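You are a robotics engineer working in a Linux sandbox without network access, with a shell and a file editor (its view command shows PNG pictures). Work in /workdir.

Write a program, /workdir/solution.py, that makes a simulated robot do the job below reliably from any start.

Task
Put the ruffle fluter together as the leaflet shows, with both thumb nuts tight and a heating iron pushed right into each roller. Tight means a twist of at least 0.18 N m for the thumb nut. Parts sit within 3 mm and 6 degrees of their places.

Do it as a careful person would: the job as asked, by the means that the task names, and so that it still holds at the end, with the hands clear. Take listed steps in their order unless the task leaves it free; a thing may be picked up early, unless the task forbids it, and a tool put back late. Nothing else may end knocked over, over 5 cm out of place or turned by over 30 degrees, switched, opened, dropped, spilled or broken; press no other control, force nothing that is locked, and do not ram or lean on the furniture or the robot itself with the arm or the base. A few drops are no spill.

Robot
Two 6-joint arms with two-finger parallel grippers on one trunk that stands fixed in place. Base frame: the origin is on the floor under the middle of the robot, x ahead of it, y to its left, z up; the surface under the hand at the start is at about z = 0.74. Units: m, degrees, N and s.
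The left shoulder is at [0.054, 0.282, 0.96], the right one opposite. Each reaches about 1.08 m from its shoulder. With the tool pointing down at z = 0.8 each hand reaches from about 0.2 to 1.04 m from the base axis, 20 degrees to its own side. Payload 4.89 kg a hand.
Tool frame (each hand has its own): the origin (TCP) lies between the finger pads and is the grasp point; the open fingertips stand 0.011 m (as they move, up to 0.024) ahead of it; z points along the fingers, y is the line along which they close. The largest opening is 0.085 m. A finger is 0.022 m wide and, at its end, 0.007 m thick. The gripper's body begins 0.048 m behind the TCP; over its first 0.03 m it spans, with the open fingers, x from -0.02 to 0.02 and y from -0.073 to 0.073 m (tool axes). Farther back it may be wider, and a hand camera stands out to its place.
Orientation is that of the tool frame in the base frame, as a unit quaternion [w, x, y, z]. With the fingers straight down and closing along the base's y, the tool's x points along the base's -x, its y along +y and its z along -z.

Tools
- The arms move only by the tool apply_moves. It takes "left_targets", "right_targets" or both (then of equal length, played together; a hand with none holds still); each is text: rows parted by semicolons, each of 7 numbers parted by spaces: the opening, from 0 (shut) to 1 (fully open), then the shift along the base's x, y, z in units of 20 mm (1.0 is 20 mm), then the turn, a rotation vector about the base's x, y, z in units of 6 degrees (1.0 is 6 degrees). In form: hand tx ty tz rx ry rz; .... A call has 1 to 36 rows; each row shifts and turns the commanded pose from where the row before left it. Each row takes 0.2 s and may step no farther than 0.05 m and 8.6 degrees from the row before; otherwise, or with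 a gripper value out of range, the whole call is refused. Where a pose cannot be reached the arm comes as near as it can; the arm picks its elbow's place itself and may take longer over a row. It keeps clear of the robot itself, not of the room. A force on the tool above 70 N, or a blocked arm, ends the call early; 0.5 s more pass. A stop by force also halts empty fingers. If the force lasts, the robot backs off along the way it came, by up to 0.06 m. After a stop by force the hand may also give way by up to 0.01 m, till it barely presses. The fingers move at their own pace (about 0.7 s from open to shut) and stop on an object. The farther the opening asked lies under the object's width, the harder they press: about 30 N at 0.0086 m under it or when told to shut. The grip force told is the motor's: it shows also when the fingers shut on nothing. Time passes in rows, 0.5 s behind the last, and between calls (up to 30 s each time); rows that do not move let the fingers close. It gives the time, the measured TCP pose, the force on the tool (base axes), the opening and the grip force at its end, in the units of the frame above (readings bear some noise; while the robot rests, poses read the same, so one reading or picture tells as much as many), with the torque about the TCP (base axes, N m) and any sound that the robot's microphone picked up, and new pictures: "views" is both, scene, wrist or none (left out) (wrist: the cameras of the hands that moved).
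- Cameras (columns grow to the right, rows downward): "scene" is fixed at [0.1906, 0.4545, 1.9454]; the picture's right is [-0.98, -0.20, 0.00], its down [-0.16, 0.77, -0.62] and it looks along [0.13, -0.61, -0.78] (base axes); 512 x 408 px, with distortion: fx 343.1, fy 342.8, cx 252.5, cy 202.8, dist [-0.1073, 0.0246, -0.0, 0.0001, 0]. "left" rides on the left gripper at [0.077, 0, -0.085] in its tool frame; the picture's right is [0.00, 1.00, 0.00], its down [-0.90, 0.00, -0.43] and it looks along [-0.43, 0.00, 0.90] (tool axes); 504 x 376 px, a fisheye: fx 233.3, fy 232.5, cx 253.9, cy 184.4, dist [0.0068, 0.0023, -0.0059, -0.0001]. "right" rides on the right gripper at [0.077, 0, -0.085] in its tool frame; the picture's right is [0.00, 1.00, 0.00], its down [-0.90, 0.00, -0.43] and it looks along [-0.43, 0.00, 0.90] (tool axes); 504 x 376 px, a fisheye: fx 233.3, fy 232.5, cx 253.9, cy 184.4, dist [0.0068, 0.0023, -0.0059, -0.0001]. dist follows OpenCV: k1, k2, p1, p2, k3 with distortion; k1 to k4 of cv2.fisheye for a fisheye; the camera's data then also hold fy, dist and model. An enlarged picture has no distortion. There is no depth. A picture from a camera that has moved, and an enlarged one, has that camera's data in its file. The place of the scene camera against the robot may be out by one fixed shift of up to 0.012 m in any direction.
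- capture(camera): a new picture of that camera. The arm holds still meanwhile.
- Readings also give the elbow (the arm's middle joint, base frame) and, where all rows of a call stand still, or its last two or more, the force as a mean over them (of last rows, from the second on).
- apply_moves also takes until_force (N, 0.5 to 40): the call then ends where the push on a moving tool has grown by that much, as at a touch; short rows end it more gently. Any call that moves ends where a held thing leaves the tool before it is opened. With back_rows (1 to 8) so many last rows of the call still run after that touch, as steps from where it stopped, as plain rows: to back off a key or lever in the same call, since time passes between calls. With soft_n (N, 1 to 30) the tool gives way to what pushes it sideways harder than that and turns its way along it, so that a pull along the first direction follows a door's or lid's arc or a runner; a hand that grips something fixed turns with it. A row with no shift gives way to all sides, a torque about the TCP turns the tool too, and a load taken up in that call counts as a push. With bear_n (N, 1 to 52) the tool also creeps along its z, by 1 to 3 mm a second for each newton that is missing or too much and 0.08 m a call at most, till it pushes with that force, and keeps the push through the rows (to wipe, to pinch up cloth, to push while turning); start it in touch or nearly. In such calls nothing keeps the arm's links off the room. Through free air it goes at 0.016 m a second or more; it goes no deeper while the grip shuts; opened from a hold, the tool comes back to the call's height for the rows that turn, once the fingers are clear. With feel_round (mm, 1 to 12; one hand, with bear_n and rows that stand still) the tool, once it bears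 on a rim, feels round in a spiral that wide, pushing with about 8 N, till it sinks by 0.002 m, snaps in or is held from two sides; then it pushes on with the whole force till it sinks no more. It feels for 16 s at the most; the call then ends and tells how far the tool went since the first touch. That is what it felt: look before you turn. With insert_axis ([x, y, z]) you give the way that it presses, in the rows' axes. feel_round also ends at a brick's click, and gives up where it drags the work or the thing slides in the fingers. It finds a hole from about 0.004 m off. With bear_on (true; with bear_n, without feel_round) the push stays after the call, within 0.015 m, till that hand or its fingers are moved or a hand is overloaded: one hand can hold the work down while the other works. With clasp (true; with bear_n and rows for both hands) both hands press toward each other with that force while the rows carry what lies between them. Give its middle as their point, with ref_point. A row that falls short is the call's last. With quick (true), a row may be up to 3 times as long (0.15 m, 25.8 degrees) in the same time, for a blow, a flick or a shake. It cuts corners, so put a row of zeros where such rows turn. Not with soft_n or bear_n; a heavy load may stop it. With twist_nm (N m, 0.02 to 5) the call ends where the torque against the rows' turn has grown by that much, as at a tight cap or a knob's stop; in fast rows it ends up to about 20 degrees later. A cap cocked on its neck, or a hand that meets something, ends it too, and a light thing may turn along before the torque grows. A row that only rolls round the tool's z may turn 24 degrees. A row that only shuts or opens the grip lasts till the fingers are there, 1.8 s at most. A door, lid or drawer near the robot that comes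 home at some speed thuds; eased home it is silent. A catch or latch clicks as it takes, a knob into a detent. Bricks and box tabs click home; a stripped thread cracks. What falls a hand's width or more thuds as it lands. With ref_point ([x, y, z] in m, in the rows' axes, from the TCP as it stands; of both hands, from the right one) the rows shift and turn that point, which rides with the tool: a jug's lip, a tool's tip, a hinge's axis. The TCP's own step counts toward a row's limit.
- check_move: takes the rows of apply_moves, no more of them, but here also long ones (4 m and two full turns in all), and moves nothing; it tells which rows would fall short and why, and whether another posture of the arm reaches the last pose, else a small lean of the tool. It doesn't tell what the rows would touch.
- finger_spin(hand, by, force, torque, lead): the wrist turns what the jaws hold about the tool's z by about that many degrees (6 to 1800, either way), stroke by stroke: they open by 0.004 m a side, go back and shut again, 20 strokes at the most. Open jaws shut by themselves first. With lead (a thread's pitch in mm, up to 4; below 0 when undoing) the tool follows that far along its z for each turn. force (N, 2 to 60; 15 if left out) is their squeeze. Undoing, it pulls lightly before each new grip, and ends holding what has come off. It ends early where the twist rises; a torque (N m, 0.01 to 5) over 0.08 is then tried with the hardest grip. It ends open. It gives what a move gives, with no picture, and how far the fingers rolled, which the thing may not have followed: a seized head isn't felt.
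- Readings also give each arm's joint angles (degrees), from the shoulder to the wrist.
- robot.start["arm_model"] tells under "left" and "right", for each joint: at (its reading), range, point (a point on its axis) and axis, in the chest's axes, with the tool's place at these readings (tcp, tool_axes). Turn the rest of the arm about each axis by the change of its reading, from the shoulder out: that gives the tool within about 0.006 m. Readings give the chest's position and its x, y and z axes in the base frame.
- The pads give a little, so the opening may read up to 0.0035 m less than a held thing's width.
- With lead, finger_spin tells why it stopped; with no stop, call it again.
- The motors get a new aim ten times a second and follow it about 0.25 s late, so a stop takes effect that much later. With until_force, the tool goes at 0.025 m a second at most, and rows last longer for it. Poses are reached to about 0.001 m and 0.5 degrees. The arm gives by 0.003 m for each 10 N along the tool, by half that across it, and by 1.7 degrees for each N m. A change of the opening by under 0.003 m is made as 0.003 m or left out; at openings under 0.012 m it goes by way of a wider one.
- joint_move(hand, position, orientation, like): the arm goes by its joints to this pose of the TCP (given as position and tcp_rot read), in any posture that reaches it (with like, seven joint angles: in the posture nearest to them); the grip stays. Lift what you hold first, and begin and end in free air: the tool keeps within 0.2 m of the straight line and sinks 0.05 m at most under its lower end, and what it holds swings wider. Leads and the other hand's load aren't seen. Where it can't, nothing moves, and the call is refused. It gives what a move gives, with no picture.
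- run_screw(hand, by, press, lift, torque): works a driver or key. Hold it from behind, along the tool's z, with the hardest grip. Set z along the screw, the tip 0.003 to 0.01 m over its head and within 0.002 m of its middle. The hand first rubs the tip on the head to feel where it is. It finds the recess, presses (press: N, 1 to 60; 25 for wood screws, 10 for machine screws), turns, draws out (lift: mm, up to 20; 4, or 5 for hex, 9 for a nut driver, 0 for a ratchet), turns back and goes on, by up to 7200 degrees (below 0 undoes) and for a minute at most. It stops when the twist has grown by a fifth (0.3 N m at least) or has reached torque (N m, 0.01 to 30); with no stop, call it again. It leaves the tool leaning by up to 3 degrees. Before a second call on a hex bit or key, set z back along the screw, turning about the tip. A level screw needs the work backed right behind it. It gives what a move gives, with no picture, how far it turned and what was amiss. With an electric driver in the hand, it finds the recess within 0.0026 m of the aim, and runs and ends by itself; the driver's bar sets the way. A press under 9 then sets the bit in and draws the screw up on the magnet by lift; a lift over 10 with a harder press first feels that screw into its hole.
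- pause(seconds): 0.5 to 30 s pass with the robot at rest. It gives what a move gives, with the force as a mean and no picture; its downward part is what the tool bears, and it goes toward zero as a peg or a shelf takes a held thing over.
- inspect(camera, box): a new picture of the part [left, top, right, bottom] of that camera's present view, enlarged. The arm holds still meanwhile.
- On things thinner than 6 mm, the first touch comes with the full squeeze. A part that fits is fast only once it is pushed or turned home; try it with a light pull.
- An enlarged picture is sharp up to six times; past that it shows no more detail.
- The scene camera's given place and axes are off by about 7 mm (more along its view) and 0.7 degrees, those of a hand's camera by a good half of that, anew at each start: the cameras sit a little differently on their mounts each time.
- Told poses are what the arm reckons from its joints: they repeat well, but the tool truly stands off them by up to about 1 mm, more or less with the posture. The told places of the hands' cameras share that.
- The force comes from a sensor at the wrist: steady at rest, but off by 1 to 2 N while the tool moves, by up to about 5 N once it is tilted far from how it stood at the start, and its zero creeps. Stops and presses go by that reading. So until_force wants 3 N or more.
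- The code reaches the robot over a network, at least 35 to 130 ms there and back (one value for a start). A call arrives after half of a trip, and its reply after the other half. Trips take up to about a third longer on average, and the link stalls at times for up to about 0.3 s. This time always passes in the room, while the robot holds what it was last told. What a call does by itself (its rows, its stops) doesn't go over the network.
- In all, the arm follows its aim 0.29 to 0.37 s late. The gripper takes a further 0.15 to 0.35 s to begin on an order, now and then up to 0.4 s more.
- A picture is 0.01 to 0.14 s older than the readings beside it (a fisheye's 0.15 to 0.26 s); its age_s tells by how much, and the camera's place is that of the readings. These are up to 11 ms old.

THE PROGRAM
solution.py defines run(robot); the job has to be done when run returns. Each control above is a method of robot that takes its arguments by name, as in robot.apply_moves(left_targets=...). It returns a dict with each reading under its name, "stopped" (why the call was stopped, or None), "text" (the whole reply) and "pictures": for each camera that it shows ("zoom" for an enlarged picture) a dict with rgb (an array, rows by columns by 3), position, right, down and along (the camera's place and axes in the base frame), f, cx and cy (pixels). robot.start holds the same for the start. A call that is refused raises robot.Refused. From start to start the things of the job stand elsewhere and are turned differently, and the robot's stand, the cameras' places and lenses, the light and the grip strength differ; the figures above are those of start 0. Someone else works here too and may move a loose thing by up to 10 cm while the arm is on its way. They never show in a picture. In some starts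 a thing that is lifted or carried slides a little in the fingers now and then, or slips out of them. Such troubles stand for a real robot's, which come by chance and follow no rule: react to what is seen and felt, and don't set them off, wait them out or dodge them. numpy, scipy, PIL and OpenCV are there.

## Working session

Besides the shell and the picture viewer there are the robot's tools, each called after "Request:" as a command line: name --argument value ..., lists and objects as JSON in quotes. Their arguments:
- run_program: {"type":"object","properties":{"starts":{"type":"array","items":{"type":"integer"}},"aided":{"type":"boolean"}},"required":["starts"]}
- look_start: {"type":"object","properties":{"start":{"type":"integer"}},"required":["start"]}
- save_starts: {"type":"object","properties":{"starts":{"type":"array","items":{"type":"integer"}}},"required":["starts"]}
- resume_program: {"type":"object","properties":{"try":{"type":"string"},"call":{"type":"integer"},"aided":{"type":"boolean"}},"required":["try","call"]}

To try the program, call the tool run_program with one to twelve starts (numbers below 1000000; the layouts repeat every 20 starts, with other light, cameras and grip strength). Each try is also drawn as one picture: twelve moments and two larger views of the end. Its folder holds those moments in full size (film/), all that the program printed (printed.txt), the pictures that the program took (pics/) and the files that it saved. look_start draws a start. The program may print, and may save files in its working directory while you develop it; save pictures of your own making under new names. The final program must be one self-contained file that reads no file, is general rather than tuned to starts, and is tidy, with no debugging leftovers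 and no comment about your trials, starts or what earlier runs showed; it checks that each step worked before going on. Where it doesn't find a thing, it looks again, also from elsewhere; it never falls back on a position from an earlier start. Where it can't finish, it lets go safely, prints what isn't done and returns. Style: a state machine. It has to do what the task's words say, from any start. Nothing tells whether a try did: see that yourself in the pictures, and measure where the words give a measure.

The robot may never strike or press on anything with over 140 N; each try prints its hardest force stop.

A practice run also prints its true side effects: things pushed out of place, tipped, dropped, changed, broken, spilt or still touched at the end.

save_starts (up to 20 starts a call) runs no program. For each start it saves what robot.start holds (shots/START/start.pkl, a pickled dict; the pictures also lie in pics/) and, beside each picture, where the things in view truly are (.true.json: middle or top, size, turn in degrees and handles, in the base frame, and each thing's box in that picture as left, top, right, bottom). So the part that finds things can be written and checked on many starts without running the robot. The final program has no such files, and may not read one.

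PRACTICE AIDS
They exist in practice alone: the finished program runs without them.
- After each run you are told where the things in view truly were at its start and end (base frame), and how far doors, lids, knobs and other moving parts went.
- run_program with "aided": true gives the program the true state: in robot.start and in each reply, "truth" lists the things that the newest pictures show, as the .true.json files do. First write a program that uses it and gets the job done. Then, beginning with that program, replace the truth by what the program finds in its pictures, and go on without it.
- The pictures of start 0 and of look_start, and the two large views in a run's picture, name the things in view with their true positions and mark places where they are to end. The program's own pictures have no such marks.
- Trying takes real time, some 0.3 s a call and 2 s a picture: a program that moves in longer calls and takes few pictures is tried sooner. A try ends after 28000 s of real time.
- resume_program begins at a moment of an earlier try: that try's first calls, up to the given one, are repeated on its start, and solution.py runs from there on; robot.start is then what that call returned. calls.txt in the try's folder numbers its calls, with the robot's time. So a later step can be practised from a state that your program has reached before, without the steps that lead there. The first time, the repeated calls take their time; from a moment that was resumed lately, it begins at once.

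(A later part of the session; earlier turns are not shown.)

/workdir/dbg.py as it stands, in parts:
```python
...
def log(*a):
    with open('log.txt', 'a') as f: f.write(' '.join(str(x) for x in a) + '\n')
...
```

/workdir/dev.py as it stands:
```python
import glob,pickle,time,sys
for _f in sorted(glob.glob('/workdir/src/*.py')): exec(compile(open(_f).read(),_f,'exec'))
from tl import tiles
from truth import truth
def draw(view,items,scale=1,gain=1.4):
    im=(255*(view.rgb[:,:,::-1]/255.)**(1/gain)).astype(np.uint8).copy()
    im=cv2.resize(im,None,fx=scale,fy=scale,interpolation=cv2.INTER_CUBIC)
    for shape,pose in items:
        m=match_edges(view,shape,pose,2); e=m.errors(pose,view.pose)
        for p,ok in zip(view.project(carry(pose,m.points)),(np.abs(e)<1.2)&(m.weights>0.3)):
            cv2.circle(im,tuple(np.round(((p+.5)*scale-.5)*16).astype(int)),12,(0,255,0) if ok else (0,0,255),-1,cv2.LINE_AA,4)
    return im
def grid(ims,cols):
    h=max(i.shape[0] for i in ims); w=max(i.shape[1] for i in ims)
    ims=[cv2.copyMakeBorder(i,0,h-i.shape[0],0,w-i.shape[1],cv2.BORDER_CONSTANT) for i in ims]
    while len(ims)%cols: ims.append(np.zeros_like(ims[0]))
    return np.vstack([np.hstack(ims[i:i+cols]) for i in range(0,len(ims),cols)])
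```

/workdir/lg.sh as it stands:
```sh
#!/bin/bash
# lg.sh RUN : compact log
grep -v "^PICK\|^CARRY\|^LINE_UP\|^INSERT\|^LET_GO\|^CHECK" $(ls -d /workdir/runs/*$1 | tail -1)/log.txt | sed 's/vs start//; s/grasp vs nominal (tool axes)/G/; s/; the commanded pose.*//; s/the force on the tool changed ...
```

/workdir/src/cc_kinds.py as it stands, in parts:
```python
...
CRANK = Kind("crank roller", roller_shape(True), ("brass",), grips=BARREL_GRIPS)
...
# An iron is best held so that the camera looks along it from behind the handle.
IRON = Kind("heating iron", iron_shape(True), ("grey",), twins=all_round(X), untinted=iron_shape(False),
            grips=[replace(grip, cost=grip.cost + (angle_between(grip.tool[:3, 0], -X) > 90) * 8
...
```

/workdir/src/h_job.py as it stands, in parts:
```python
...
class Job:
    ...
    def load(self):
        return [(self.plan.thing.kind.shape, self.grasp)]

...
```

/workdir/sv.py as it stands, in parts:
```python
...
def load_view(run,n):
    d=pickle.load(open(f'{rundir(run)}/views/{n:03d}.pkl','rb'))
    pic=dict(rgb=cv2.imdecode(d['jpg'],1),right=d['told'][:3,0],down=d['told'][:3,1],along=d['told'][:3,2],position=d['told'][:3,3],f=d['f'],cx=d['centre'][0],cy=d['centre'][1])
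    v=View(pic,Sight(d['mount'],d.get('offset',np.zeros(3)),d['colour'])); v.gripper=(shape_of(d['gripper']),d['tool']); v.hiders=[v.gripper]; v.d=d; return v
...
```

```bash
cd /workdir && for r in 022_start23 022_start27 022_start32 022_start36; do echo == $r; ./lg.sh $r | cut -c1-150 | awk '/CHOOSE.*lower heating/{c=1} c' | grep -v "frame share" | grep -v "^CHOOSE" | head -44 | sed 's/heating iron//; s/share//; s/merit//'; done
```

```text
== 022_start23
   plan right  [0.768 -0.28 0.773] -> lower heating iron tilts 29 33 grip [-26.3 0 19.6] [-0.87 0 -0.5] open 25.6 standoff 0 cost 7.1 goal
   fit 159   0.81  103  [-0.4 -0.3 0] [0 0 -0.8]
   opening 14.1 G [0 0.1 -0.3] [0 -0.2 -0.3]
   fit 160   0.78  62  [-0.6 -0.6 0.3] [0.3 -0.3 0.6]
   fit 160   0.82  69  [0 0 -0.4] [0 0.4 0]
   opening 14.1 G [0 -0.5 -0.4] [0.4 -0.1 0.4]
   fit 161   0.82  69  [-0.5 -0.2 0.2] [0 -0.4 -0.1]
   fit 161   0.83  71  [0 0 -0.6] [0 0.2 0]
   opening 14.1 G [0 -0.8 -0.9] [0.4 -0.3 0.4]
   stop 869 right [0.6445 0.0257 0.8082] stopped in row 23 (right hand): touch
   at [0.3 0.1 0.2] [0.1 0.4 0.1] force [-2.6 -0.2 -0.6]
   at [0.3 0.1 0.2] [0.1 0.4 0.1] force [-2.6 -0.2 -0.6]
   fit 162   0.84  41  [-2.0 0.1 0] [0 0.6 0.3]
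   plan right  [0.81 -0.295 0.774] -> upper heating iron tilts 33 33 grip [-26.3 -5.1 18.9] [-0.87 0.13 -0.48] open 25.6 standoff 0 cost 7
   fit 163   0.83  110  [0.3 -0.5 0] [0 0 0]
   opening 14.1 G [0.6 0.1 -0.3] [-0.1 -0.1 -0.1]
   fit 164   0.79  66  [-1.0 0.2 0.4] [0 -0.7 0]
   fit 164   0.78  62  [0 0 -0.8] [0 0.4 -0.1]
   opening 14.1 G [0.6 0.3 -0.8] [-0.1 -0.4 -0.1]
   fit 165   0.82  72  [-0.7 -0.1 0.4] [0 -0.3 0]
   fit 165   0.83  72  [0 0 -0.7] [0 0.2 0]
   opening 14.1 G [0.6 0.1 -1.1] [-0.1 -0.5 -0.1]
   stop 895 right [0.645 0.0256 0.8381] stopped in row 23 (right hand): touch
   at [0.3 0.4 0.1] [0 -0.3 0.1] force [-2.6 0.7 -0.9]
   at [0.3 0.4 0.1] [0 -0.3 0.1] force [-2.6 0.7 -0.9]
   fit 166   0.71  27  [-2.2 -0.1 -0.1] [0 0.4 0.5]
FINISH call 900 view 167 t 2102.7 
== 022_start27
   plan right  [0.788 -0.348 0.775] -> lower heating iron tilts 30 30 grip [-26.3 0 19.6] [-0.87 0 -0.5] open 25.6 standoff 0 cost 6.8 goa
   fit 131   0.83  111  [-0.4 2.5 0] [0 0 0.2]
   opening 14.1 G [0.2 0.2 0.1] [0 0.1 -0.3]
   fit 132   0.75  50  [-1.3 -0.4 1.8] [-0.2 0 -0.4]
   fit 132   0.67  30  [0 0 0] [0 1.2 0]
   opening 14.1 G [0.2 -0.3 2.0] [-0.3 1.3 -0.7]
   fit 133   0.73  47  [-1.3 0 0.3] [0 -1.3 0.1]
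   fit 133   0.7  38  [0 0 -1.5] [0 0.3 0]
   opening 14.1 G [0.2 -0.3 0.8] [-0.2 0.3 -0.6]
   stop 765 right [0.6504 -0.0199 0.809] stopped in row 23 (right hand): touch
   at [-1.8 0 0.6] [0 0.3 -0.1] force [0 0.1 -0.1]
   at [-1.8 0 0.6] [0 0.3 -0.1] force [0 0.1 -0.1]
   fit 134   0.82  29  [-1.6 -0.2 -0.2] [0 -0.4 0]
   plan right  [0.832 -0.339 0.775] -> upper heating iron tilts 30 30 grip [-26.3 0 19.6] [-0.87 0 -0.5] open 25.6 standoff 0 cost 7.0 goa
   fit 135   0.78  96  [-0.8 2.4 0] [0 0 0.1]
   opening 14.1 G [-0.3 0.1 -0.4] [-0.2 -0.2 -0.1]
   fit 136   0.86  73  [-1.5 -0.3 3.3] [-0.2 0.3 -0.5]
   fit 136   0.73  41  [0 0 -0.5] [0 1.1 0]
   opening 14.1 G [-0.3 -0.2 2.5] [-0.4 1.2 -0.6]
   fit 137   0.79  58  [-1.7 0 -0.2] [0 -1.2 0]
   opening 14.1 G [-2.0 -0.2 2.3] [-0.3 0 -0.6]
   stop 787 right [0.6497 -0.02 0.8389] stopped in row 23 (right hand): touch
   at [0.4 -0.6 0.1] [-0.2 0.2 0.2] force [0.2 0.3 -0.5]
   at [0.4 -0.6 0.1] [-0.2 0.2 0.2] force [0.2 0.3 -0.5]
   fit 138   0.73  30  [-2.1 -0.2 -0.2] [0 0.6 0.7]
FINISH call 792 view 139 t 1820.9 
== 022_start32
   plan left  [0.831 -0.19 0.774] -> lower heating iron tilts 32 30 grip [-26.3 -5.1 18.9] [-0.87 0.13 -0.48] open 25.6 standoff 0 cost 7.
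   fit 86   0.83  103  [-0.2 1.1 0] [0 0 -0.5]
   opening 14.0 G [0.4 -0.1 -0.7] [0.1 -0.1 0.2]
   fit 87   0.78  68  [-1.7 -0.7 0.9] [0.3 -1.2 0.5]
   opening 14.0 G [-1.3 -0.9 0.2] [0.4 -1.3 0.7]
   fit 88   0.78  70  [-0.4 0 -0.1] [0 -0.2 0.1]
   fit 88   0.8  74  [0 0 -0.4] [0 0.1 0]
   opening 14.0 G [-1.3 -0.9 -0.4] [0.4 -1.4 0.8]
   stop 485 left [0.7008 0.1279 0.8109] stopped in row 23 (left hand): touch
   at [-0.5 -0.2 -0.4] [0.1 -0.1 -0.1] force [-1.3 3.2 -0.6]
   at [-0.5 -0.2 -0.4] [0.1 -0.1 -0.1] force [-1.3 3.2 -0.6]
   fit 89   0.75  29  [-2.2 0 0] [0 -0.2 0.4]
   plan left  [0.876 -0.195 0.774] -> upper heating iron tilts 33 30 grip [-26.3 -5.1 18.9] [-0.87 0.13 -0.48] open 25.6 standoff 0 cost 8
   fit 90   0.76  84  [0 0.8 0] [0 0 0.1]
   opening 14.0 G [-0.1 0.2 0.3] [0.1 0.1 -0.3]
   fit 91   0.77  64  [-1.5 0.3 0.7] [0 -0.8 -0.1]
   fit 91   0.68  40  [0 0 -0.8] [0 0.9 0.1]
   opening 14.0 G [-0.1 0.5 0.3] [0.1 0.2 -0.4]
   fit 92   0.6  22  [-0.9 -0.2 0.3] [-0.2 0 -0.3]
   fit 92   0.66  30  [0 -0.1 1.2] [0 1.4 0]
   opening 14.0 G [-0.1 0.2 1.8] [0 1.7 -0.6]
   stop 509 left [0.7007 0.2286 0.8403] stopped in row 4 (left hand): touch
   at [-99.1 -0.4 0.1] [-0.1 -0.3 -0.1] force [-1.2 1.7 -0.9]
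   at [-95.8 1.4 2.7] [0.6 0.4 0.1] force [-1.7 9.2 -0.6]
   at [-95.8 1.4 2.7] [0.6 0.4 0.1] force [-1.7 9.2 -0.6]
   fit 93   0.54  8  [-0.5 -0.5 0.1] [0.4 -1.4 0.6]
   fit 93   0.56  12  [23.0 -0.4 29.8] [0.2 30.3 0.7]
   opening 13.6 G [3.2 -0.2 0.1] [0.3 2.0 0]
   stop 518 left [0.7011 0.2248 0.8395] stopped in row 4 (left hand): touch
   at [-99.4 0.6 -0.7] [0.3 -0.4 0] force [-1.4 1.8 0.1]
   at [-95.4 2.2 1.3] [0.4 0.3 -0.2] force [-2.8 10.6 0.2]
   at [-95.4 2.2 1.3] [0.4 0.3 -0.2] force [-2.8 10.6 0.2]
   fit 94   0.53  6  [0.3 -0.8 -0.6] [0.3 -1.2 0.5]
   fit 94   0.69  29  [27.2 -0.1 30.7] [0 35.7 -0.1]
   !!! Trouble the  has slid too far in the fingers
   opening 14.0 G [11.2 -0.3 1.3] [0.2 7.6 -0.1]
RECOVER call 522 view 95 t 1339.7 
   stop 524 left [0.4607 -0.0149 0.767] stopped in row 9 (left hand): touch
SEEK call 526 view 95 t 1358.2 
   last loose  [0.5029 0.0273 0.7464] up [-0.03 0 1.0] q 0.75
   plan left  [0.503 0.027 0.746] -> upper heating iron tilts 28 30 grip [-26.3 0 19.6] [-0.87 0 -0.5] open 25.6 standoff 0 cost 8.5 goalc
   fit 100   0.78  95  [-1.5 -1.1 0] [0 0 -0.1]
   opening 14.0 G [-0.4 -0.1 -0.1] [0.4 -0.2 0]
   fit 101   0.93  95  [-2.1 -0.5 1.8] [0.3 0 0.6]
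== 022_start36
   plan right  [0.89 -0.272 0.774] -> lower heating iron tilts 33 52 grip [-26.3 -5.1 18.9] [-0.87 0.13 -0.48] open 25.6 standoff 0 cost 1
   fit 100   0.84  113  [0.2 -0.3 0] [0 0 0]
   opening 14.1 G [-0.3 -0.1 0.6] [0 0.4 0.1]
   fit 101   0.71  46  [-1.0 -0.9 0] [0.6 -1.3 1.1]
   fit 101   0.69  39  [0 -0.1 -0.5] [0 0.7 0.1]
   opening 14.1 G [-0.3 -1.0 0.1] [0.6 -0.3 1.3]
   fit 102   0.69  40  [0.2 0.1 -0.1] [-0.1 -0.2 -0.2]
   fit 102   0.68  38  [0 0 0.2] [0 0 0]
   opening 14.1 G [-0.3 -0.9 0.1] [0.5 -0.6 1.1]
   stop 574 right [0.7352 0.0784 0.8033] stopped in row 23 (right hand): touch
   at [-0.3 -0.3 0.4] [0 0.1 -0.1] force [-1.0 3.6 -1.4]
   at [-0.3 -0.3 0.4] [0 0.1 -0.1] force [-1.0 3.6 -1.4]
   fit 103   0.74  30  [-1.9 0.2 0] [0 0.2 0.3]
   plan right  [0.934 -0.281 0.773] -> upper heating iron tilts 41 52 grip [-26.3 -9.8 16.9] [-0.87 0.25 -0.43] open 25.6 standoff 0 cost 
   fit 104   0.86  120  [0.5 0.2 0] [0 0 0.3]
   opening 14.1 G [0.4 -0.2 0.2] [-0.1 -0.2 0.4]
   fit 105   0.83  72  [-1.8 -0.1 0.7] [0.3 -1.3 0.6]
   opening 13.4 G [-1.4 -0.2 0.8] [0.2 -1.4 0.9]
   fit 106   0.69  40  [-0.5 0 0.9] [0 -0.1 0]
   fit 106   0.7  40  [0 0.1 0.1] [-0.1 0.6 0]
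   opening 13.4 G [-1.4 -0.2 1.9] [0.1 -0.9 0.9]
   stop 597 right [0.733 0.1776 0.834] stopped in row 5 (right hand): touch
   at [-96.8 -1.2 0.3] [-0.1 0 0] force [-0.5 3.1 -1.2]
   at [-94.4 -2.8 1.2] [-1.5 0.2 0.2] force [-0.4 10.2 -0.3]
   at [-94.4 -2.8 1.2] [-1.5 0.2 0.2] force [-0.4 10.2 -0.3]
   fit 107   0.54  7  [0 0 0.5] [-0.1 0.3 -0.1]
   fit 107   0.71  28  [23.7 0.3 35.2] [-0.2 34.7 -0.5]
   opening 13.4 G [2.8 0.1 5.0] [-0.2 3.7 0.5]
   stop 606 right [0.7338 0.1764 0.8346] stopped in row 5 (right hand): touch
   at [-95.6 -0.7 1.1] [0.2 -0.1 0] force [-0.5 2.8 -1.4]
   at [-93.9 -2.5 -0.9] [-0.5 -0.2 0.6] force [0.4 10.5 1.3]
   at [-93.9 -2.5 -0.9] [-0.5 -0.2 0.6] force [0.4 10.5 1.3]
   fit 108   0.66  26  [2.6 0.2 -1.3] [-0.1 1.1 -0.2]
   opening 14.1 G [5.5 0.4 3.7] [-0.3 4.8 0.3]
   stop 612 right [0.7346 0.1747 0.834] stopped in row 5 (right hand): touch
   at [-98.6 -0.6 0.8] [0.1 0.5 0.3] force [-0.9 3.8 -0.8]
   at [-97.1 -0.2 2.3] [0.9 0.3 0.4] force [-0.6 11.9 -1.6]
   at [-97.1 -0.2 2.3] [0.9 0.3 0.4] force [-0.6 11.9 -1.6]
   fit 109   0.59  15  [1.0 0 -1.3] [0 0 0]
   fit 109   0.69  31  [24.5 -0.1 25.0] [-0.1 30.4 -0.2]
   !!! Trouble the  has slid too far in the fingers
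   opening 14.1 G [8.5 0.3 -0.2] [-0.4 5.3 0.1]
RECOVER call 616 view 110 t 1468.3 
   stop 618 right [0.542 -0.2007 0.7657] stopped in row 9 (right hand): touch
```

```bash
cd /workdir && python3 sv.py 022_start32 91-94 022_start36:105-108 -c 4 -s 0.9
```

```text
(no output)
```

View /workdir/v/a.png

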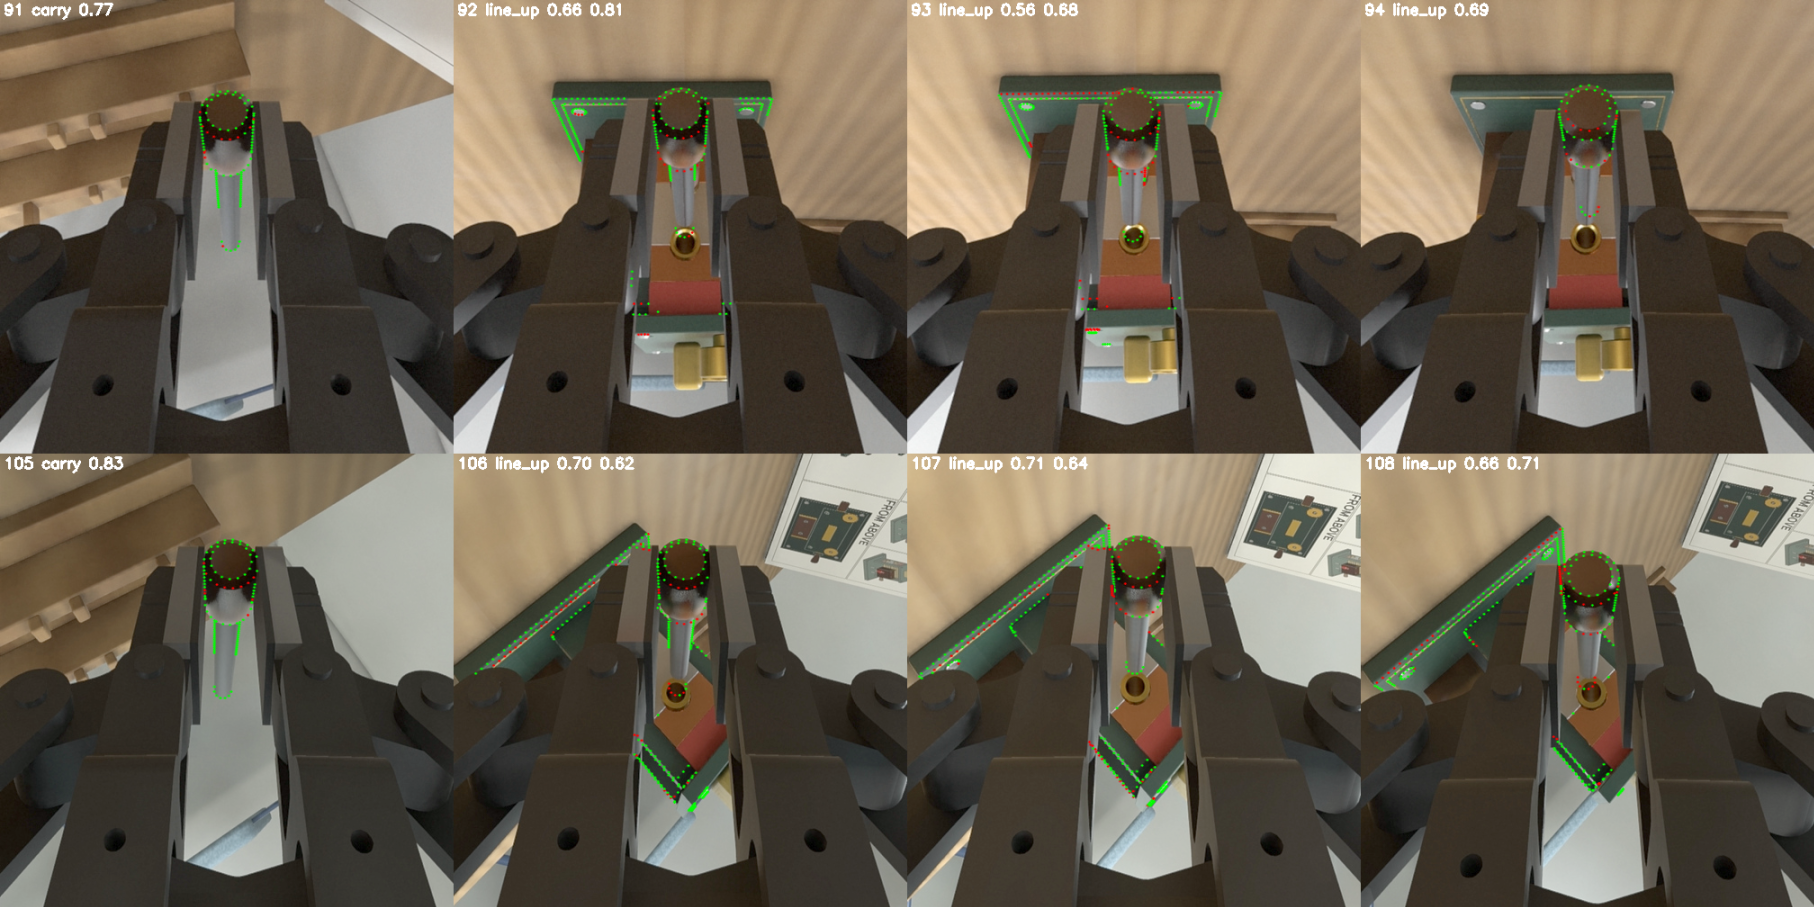

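```bash
cd /workdir && cat > slides.py <<'E'
import re,sys,glob,ast
import numpy as np
for d in sorted(sum([glob.glob(f'runs/{p}*') for p in sys.argv[1:]],[])):
    st=name=None; last=None; n=0; lastfit=''
    for l in open(d+'/log.txt'):
        if l[0]!=' ': st=l.split()[0]; call=l.split()[2]
        if l.startswith('   plan'): name=l.split('[')[0][8:]; last=None
        if l.startswith('   fit') and 'frame' not in l: lastfit=' '.join(l.split()[1:2]+[l.split('share')[1].split()[0]])
        if 'grasp vs nominal' in l:
            a,b=[np.array(ast.literal_eval(x)) for x in re.findall(r'\[.*?\]',l)]
            if last is not None and (np.abs(a-last[0]).max()>2.5 or np.abs(b-last[1]).max()>3): print(d[5:],call,st,name,'d',np.round(a-last[0],1),np.round(b-last[1],1),lastfit)
            last=a,b
        if '!!!' in l and 'look from' not in l and 'cannot be taken' not in l: print(d[5:],call,st,name,l.strip()[12:].replace('stopped in row','r')[:110])
E
python3 slides.py 019 02 | grep -v "022_start25.*iron"
```

```text
019_start1 201 PICK left double bearing  the left hand was stopped: r 3 (left hand): the held thing left the tool; the commanded pose is now the measur
019_start1 362 INSERT right half bearing  the half bearing does not go in
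019_start1 415 INSERT left half bearing  the half bearing does not go in
019_start1 417 RECOVER left half bearing  the left hand was stopped: r 7 (left hand): the held thing left the tool; the commanded pose is now the measur
019_start2 415 LINE_UP left yoke  d [-0.3 -0.2 -0.3] [0.3 4.4 0. ] 79 0.85
019_start2 421 LINE_UP left yoke  d [0.  0.1 0.1] [ 0.1  4.7 -0.1] 80 0.82
019_start2 429 LINE_UP left yoke  d [ 1.2 -0.2 -0.4] [-0.1  4.4  0.1] 81 0.64
019_start2 435 INSERT left yoke  the yoke does not go in
019_start2 486 CARRY left thumb nut  d [ 0.   0.4 -0.5] [ 0.  -3.7  0. ] 90 0.89
019_start2 646 CARRY left heating iron  d [ 0.  -0.2 -3. ] [ 0.4 -1.8  0.8] 114 0.81
019_start3 281 PICK right rubber buffer  the rubber buffer is not where it was seen
019_start3 294 PICK right rubber buffer  the fingers did not shut on the rubber buffer
019_start3 326 CARRY right rubber buffer  d [-2.3  0.3  3.7] [ 0.  -2.8  0.4] 71 0.8
019_start3 408 LINE_UP left yoke  d [ 0.8 -0.3 -0.9] [-0.4 -3.9 -0.3] 85 0.8
019_start3 416 LINE_UP left yoke  d [0.  0.  0.5] [ 0.  -5.3 -0.1] 86 0.8
019_start3 468 CARRY left thumb nut  d [ 0.   0.6 -1. ] [ 0.1 -5.3 -0.1] 93 0.85
019_start6 167 LINE_UP right crank roller  d [ 0.   0.1 -3. ] [ 0.1 -0.2  0. ] 42 0.78
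019_start6 348 LINE_UP right rubber buffer  d [-3.1 -0.6  1.3] [ 0.2 -0.7 -0.3] 70 0.82
019_start6 452 CARRY right thumb nut  d [ 0.  -0.1  0. ] [ 0.4 -5.7  0. ] 85 0.84
019_start6 497 CARRY left thumb nut  d [ 0.   0.6 -0.2] [ 0.4 -5.9  0.1] 91 0.82
019_start6 567 CARRY right heating iron  d [-2.6 -0.1  0.4] [ 0.3 -2.2  0.5] 101 0.79
019_start6 582 CHOOSE right heating iron  no heating iron is to be seen
019_start6 649 CHECK right heating iron  the heating iron is not to be seen in its placeTraceback (most recent call last):
  File "/workdir/slides.py", line 5, in <module>
    for l in open(d+'/log.txt'):
             ~~~~^^^^^^^^^^^^^^
FileNotFoundError: [Errno 2] No such file or directory: 'runs/021_start2/log.txt'
```

```bash
cd /workdir && python3 slides.py 022 | grep -v "022_start25.*iron"
```

```text
022_start23 186 CARRY right crank roller  d [-2.6  0.1 -0.2] [-0.1 -1.7 -0.3] 43 0.69
022_start23 219 CARRY right crank roller  d [-3.1  0.2  2.3] [  0.1 -12.6   0.5] 47 0.63
022_start23 222 LINE_UP right crank roller  d [ 4.5  0.1 -3.5] [-0.1 -5.1  0.2] 48 0.67
022_start23 260 CARRY right crank roller  d [-2.7 -0.1 -0.6] [ 0.  -5.   0.5] 52 0.63
022_start23 341 PICK right crank roller  the crank roller is not where it was seen
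022_start23 465 CHECK right plain roller  the plain roller is not to be seen in its place
022_start25 344 PICK right rubber buffer  the rubber buffer is not where it was seen
022_start27 163 CARRY right crank roller  d [-3.   0.3  3.1] [ 0.2 -1.1  0.1] 41 0.78
022_start27 166 LINE_UP right crank roller  d [ 0.  -0.2  4.5] [-0.1 -0.5  1. ] 42 0.54
022_start27 184 PICK right double bearing  the right hand was stopped: r 4 (right hand): the held thing left the tool; the commanded pose is now the meas
022_start27 245 CARRY left double bearing  the left hand was stopped: r 9 (left hand): the held thing left the tool; the commanded pose is now the measur
022_start27 310 INSERT left double bearing  the double bearing does not go in
022_start27 470 CARRY right rubber buffer  d [-2.9  0.5  4.3] [ 0.4 -3.   0.1] 89 0.79
022_start27 496 CARRY right rubber buffer  d [ 0.   0.1 -6.3] [-1.  25.3 -0.2] 93 0.88
022_start27 522 CARRY right rubber buffer  the right hand was stopped: r 6 (right hand): the held thing left the tool; the commanded pose is now the meas
022_start27 522 CARRY right rubber buffer  d [-2.4 -0.7  3. ] [-0.1 -1.8  0.3] 97 0.85
022_start27 548 CARRY right rubber buffer  d [-2.5  0.3  3.1] [ 0.  -2.4 -0.4] 102 0.78
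022_start27 733 LINE_UP left feed block  d [-2.1 -0.3  4.7] [ 0.3 -1.8 -0.5] 129 0.93
022_start27 777 CARRY right heating iron  d [ 0.  -0.3  2.9] [-0.2  1.4 -0.5] 136 0.73
022_start29 275 CARRY right half bearing  the right hand was stopped: r 8 (right hand): the held thing left the tool; the commanded pose is now the meas
022_start32 316 CARRY right rubber buffer  d [-3.2  0.6  3.9] [ 0.  -2.  -0.1] 63 0.77
022_start32 339 CARRY left rubber buffer  d [-3.1  0.3  3.5] [ 0.2 -2.9 -0.1] 67 0.8
022_start32 450 LINE_UP right feed block  d [ 0.  -0.3  1.2] [-0.3 -3.3 -0.2] 84 0.72
022_start32 511 LINE_UP left heating iron  d [ 3.3 -0.4 -1.7] [0.3 0.3 0.6] 93 0.56
022_start32 520 LINE_UP left heating iron  the heating iron has slid too far in the fingers
022_start32 520 LINE_UP left heating iron  d [ 8.  -0.1  1.2] [-0.1  5.6 -0.1] 94 0.69
022_start36 93 PICK left half bearing  the half bearing is not where it was seen
022_start36 106 PICK left half bearing  the left hand was stopped: r 4 (left hand): the held thing left the tool; the commanded pose is now the measur
022_start36 359 CARRY left rubber buffer  d [-2.5  0.7  2.9] [ 0.1 -3.5  0. ] 71 0.8
022_start36 385 CARRY left rubber buffer  d [-2.6  0.2  2.6] [ 0.1 -3.   0.2] 75 0.81
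022_start36 599 LINE_UP right heating iron  d [4.2 0.3 3.1] [-0.3  4.6 -0.4] 107 0.71
022_start36 608 LINE_UP right heating iron  d [ 2.7  0.3 -1.3] [-0.1  1.1 -0.2] 108 0.66
022_start36 614 LINE_UP right heating iron  the heating iron has slid too far in the fingers
022_start36 614 LINE_UP right heating iron  d [ 3.  -0.1 -3.9] [-0.1  0.5 -0.2] 109 0.69
022_start36 647 CARRY left heating iron  the left hand was stopped: r 9 (left hand): the held thing left the tool; the commanded pose is now the measur
```

```bash
cd /workdir && ./lg.sh 022_start27 | cut -c1-170 | awk '/CHOOSE.*left rubber/{c=1} c' | head -42;  python3 sv.py 022_start27 89 90 93 94 022_start32:63 022_start23:43 022_start23:47 022_start23:48 -c 4 -s 0.9
```

```text
CHOOSE call 458 view 88 t 906.6 left rubber buffer
   plan right rubber buffer [0.743 -0.225 0.747] -> left rubber buffer tilts 0 0 grip [0 0 31.1] [0 -1.0 0] open 30.8 standoff 6.0 cost 4.5 goalcost 0 cpu 4.0
   fit 88 rubber buffer share 0.99 merit 141  [-0.3 -0.2 0] [0 0 -0.1]
   opening 18.1 G [-0.7 0 -0.3] [-0.2 -0.3 0.3]
   fit 89 rubber buffer share 0.79 merit 73  [-2.9 0.5 4.2] [0.3 -3.0 0.1]
   opening 18.1 G [-3.6 0.5 4.0] [0.2 -3.3 0.4]
   fit 90 rubber buffer share 0.79 merit 72  [0.3 0 0] [-0.1 1.1 -0.5]
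   fit 90 rubber buffer share 0.81 merit 76  [0 0 0.4] [0 -0.3 0]
   fit 90 frame share 0.91 merit 81  [-0.4 0.2 0] [0 0 0]
   opening 18.1 G [-3.6 0.5 4.4] [0 -2.6 -0.2]
   stop 480 right [0.647 -0.062 0.8775] stopped in row 8 (right hand): touch
   at [0.2 0.5 7.6] [-0.1 0.1 0] force [-0.4 -0.4 2.3]
   at [0.2 0.5 7.6] [-0.1 0.1 0] force [-0.4 -0.4 2.3]
   fit 91 frame share 0.76 merit 108  [1.1 -0.1 0] [0 0 0]
   fit 91 rubber buffer share 0.49 merit -1  [0.1 -0.2 -1.1] [-1.0 -1.8 -0.5]
CHOOSE call 485 view 92 t 952.1 left rubber buffer
   plan right rubber buffer [0.649 -0.062 0.84] -> left rubber buffer tilts 2 0 grip [0 0 31.1] [0 -1.0 0] open 30.8 standoff 6.0 cost 8.3 goalcost 0 cpu 4.4
   fit 92 rubber buffer share 0.46 merit -11  [1.5 -0.3 0] [0 0 -0.1]
   opening 18.1 G [0.5 0 0.3] [0.1 0.3 0.3]
   fit 93 rubber buffer share 0.37 merit -32  [1.6 -0.2 -1.4] [0.1 -3.3 -0.2]
   fit 93 rubber buffer share 0.86 merit 77  [11.8 0 -0.2] [-0.8 55.0 -0.4]
   fit 93 rubber buffer share 0.88 merit 82  [0 0 -1.1] [-0.2 0.3 0.1]
   opening 18.1 G [0.5 0.1 -6.0] [-0.9 25.6 0.1]
   fit 94 rubber buffer share 0.8 merit 67  [-0.8 0.2 0] [-0.1 0.3 0]
   fit 94 rubber buffer share 0.82 merit 78  [0 0 -1.0] [0.1 0.3 0.1]
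   fit 94 frame share 0.91 merit 61  [0.2 0 0] [0 0 0]
   opening 18.1 G [0.5 0.3 -7.0] [-1.0 26.1 0.1]
   at [0.2 1.9 8.8] [0.1 0.1 0.2] force [2.0 1.2 5.8]
   at [0.2 1.9 8.8] [0.1 0.1 0.2] force [2.0 1.2 5.8]
   fit 95 frame share 0.75 merit 101  [1.3 0.1 0] [0 0 0]
   fit 95 rubber buffer share 0.98 merit 127  [0.2 0.5 1.8] [0.2 0.1 0.3]
CHOOSE call 511 view 96 t 994.6 left rubber buffer
CHOOSE call 511 view 96 t 994.6 right rubber buffer
   plan right rubber buffer [0.562 0.178 0.747] -> right rubber buffer tilts 0 0 grip [0 0 31.1] [0 -1.0 0] open 30.8 standoff 6.0 cost 4.5 goalcost 0 cpu 1.7
   fit 96 rubber buffer share 0.99 merit 140  [-0.4 0.5 0] [0 0 -0.3]
   opening 18.1 G [-0.3 0.1 0] [0.6 0.1 -0.1]
   fit 97 rubber buffer share 0.85 merit 88  [-2.4 -0.7 3.0] [-0.1 -1.8 0.3]
   stop 525 right [0.5912 0.0528 0.8881] stopped in row 6 (right hand): the held thing left the tool
   !!! Trouble the right hand was stopped: stopped in row 6 (right hand): the held thing left the tool
   opening 8.9 G [-2.7 -0.6 3.0] [0.5 -1.7 0.2]
RECOVER call 525 view 98 t 1015.3 
SEEK call 528 view 98 t 1019.6 
```

View /workdir/v/a.png

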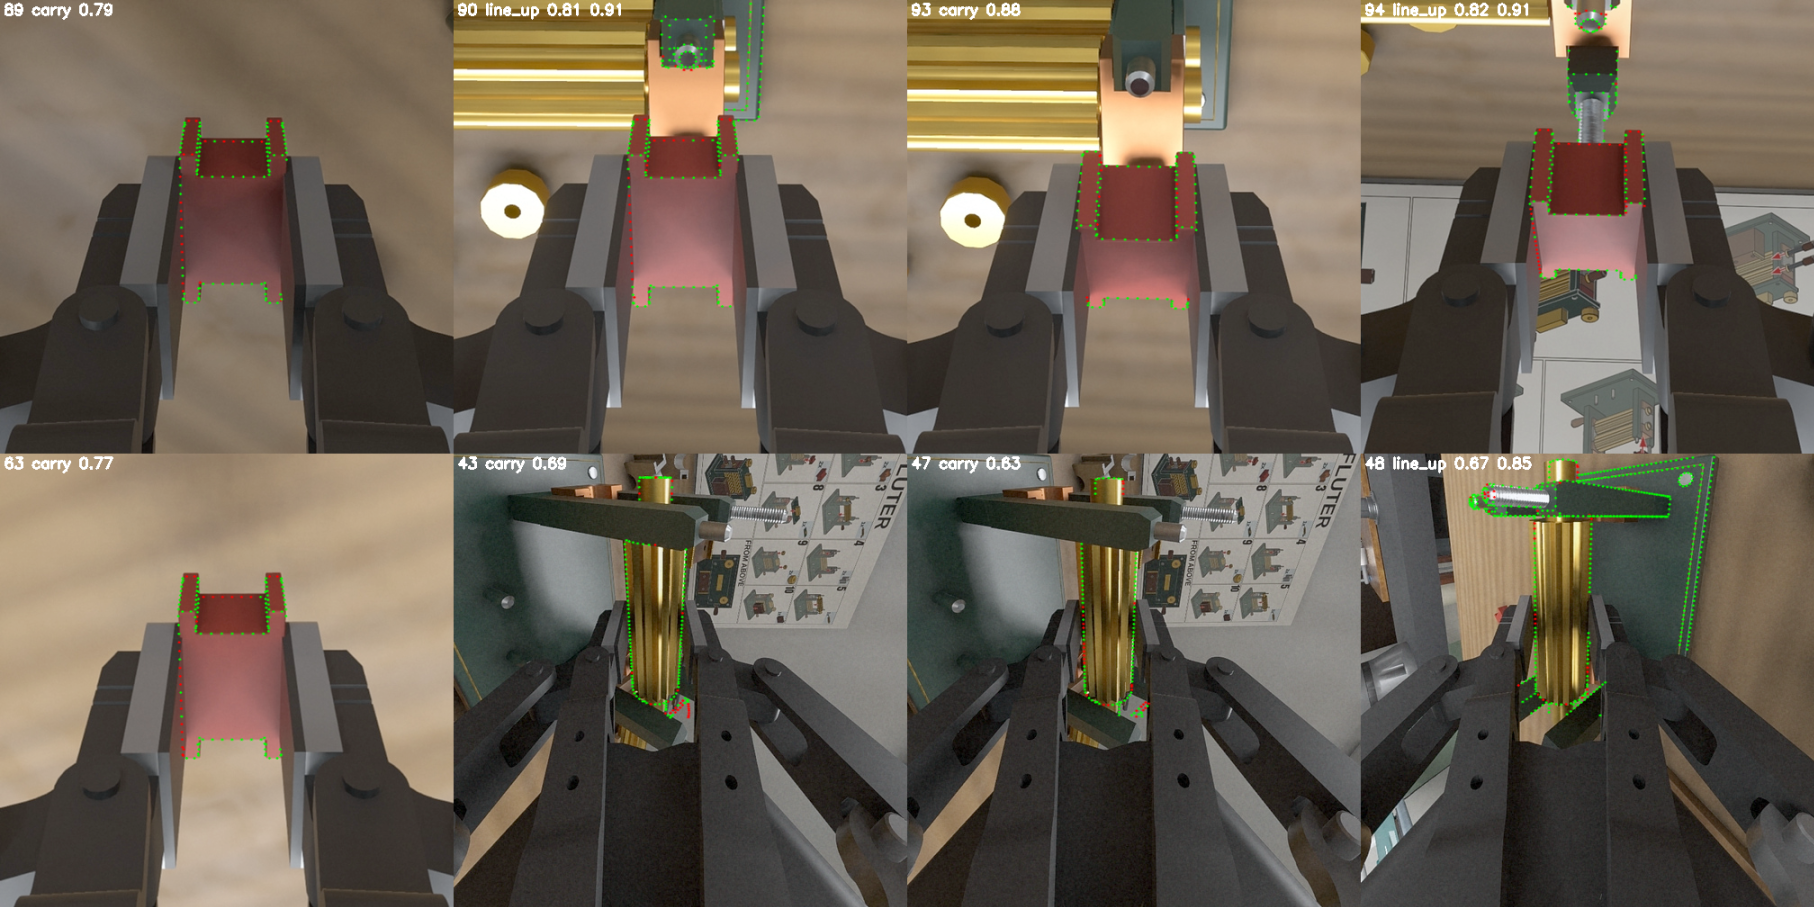

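```bash
cd /workdir && ls runs/007_start0 runs/007_start0/pics | head -40; for r in 022_start23 022_start25 022_start27 022_start32; do python3 - <<E
from sv import *
for n in range(22,36):
    d=pickle.load(open(f'runs/$r/views/{n:03d}.pkl','rb'))
    names={f[0] for f in d['fits']}
    if d['state']=='survey' and 'crank roller' in names: print('$r',n,[(f[0][:5],round(f[2],2)) for f in d['fits']])
E
done
```

```text
runs/007_start0:
buf0_0.pkl
buf0_0.png
buf1_0.pkl
buf1_0.png
buf2_0.pkl
buf2_0.png
buf3_0.pkl
buf3_0.png
calls.txt
crank0_0.pkl
crank0_0.png
crank1_0.pkl
crank1_0.png
crank2_0.pkl
crank2_0.png
crank3_0.pkl
crank3_0.png
dbl0_0.pkl
dbl0_0.png
dbl1_0.pkl
dbl1_0.png
dbl2_0.pkl
dbl2_0.png
dbl3_0.pkl
dbl3_0.png
feed0_0.pkl
feed0_0.png
feed1_0.pkl
feed1_0.png
feed2_0.pkl
feed2_0.png
feed3_0.pkl
feed3_0.png
film
film.png
halfdn0_0.pkl
halfdn0_0.png
halfdn1_0.pkl
halfdn1_0.png
022_start23 22 [('plain', 0.73), ('plain', 0.74), ('plain', 0.76), ('plain', 0.75), ('crank', 0.66)]
022_start23 23 [('plain', 0.76), ('plain', 0.75), ('crank', 0.66)]
022_start23 24 [('plain', 0.75), ('plain', 0.71), ('plain', 0.74), ('plain', 0.73), ('crank', 0.56)]
022_start23 25 [('plain', 0.74), ('plain', 0.73), ('crank', 0.56)]
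022_start25 22 [('plain', 0.67), ('plain', 0.68), ('plain', 0.68), ('plain', 0.7), ('crank', 0.59)]
022_start25 23 [('plain', 0.68), ('plain', 0.7), ('crank', 0.59)]
022_start25 24 [('plain', 0.76), ('plain', 0.77), ('plain', 0.61), ('plain', 0.63), ('crank', 0.45)]
022_start25 25 [('plain', 0.61), ('plain', 0.63), ('crank', 0.45)]
022_start27 22 [('plain', 0.75), ('plain', 0.75), ('plain', 0.7), ('plain', 0.71), ('crank', 0.5)]
022_start27 23 [('plain', 0.7), ('plain', 0.71), ('crank', 0.5)]
022_start27 24 [('plain', 0.71), ('plain', 0.71), ('plain', 0.8), ('plain', 0.82), ('crank', 0.68)]
022_start27 25 [('plain', 0.8), ('plain', 0.82), ('crank', 0.68)]
022_start32 22 [('plain', 0.75), ('plain', 0.75), ('plain', 0.73), ('plain', 0.73), ('crank', 0.53)]
022_start32 23 [('plain', 0.73), ('plain', 0.73), ('crank', 0.53)]
022_start32 24 [('plain', 0.71), ('plain', 0.72), ('plain', 0.75), ('plain', 0.74), ('crank', 0.68)]
022_start32 25 [('plain', 0.75), ('plain', 0.74), ('crank', 0.68)]
```

```bash
cd /workdir && python3 - <<'E'
from sv import *
ims=[]
for r,n in (('022_start23',22),('022_start23',23),('022_start25',22),('022_start25',23),('022_start27',24),('022_start27',25),('022_start32',24),('022_start32',25)):
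    v=load_view(r,n); f=[f for f in v.d['fits'] if f[0]=='crank roller'][0]
    ims.append(draw(v,[(CRANK.shape,f[1])],1))
ims+= [cv2.imread(f'runs/007_start0/crank{k}_0.png') for k in range(4)]
cv2.imwrite('v/a.png',cv2.resize(grid(ims,4),None,fx=.9,fy=.9,interpolation=cv2.INTER_AREA))
E
```

```text
(no output)
```

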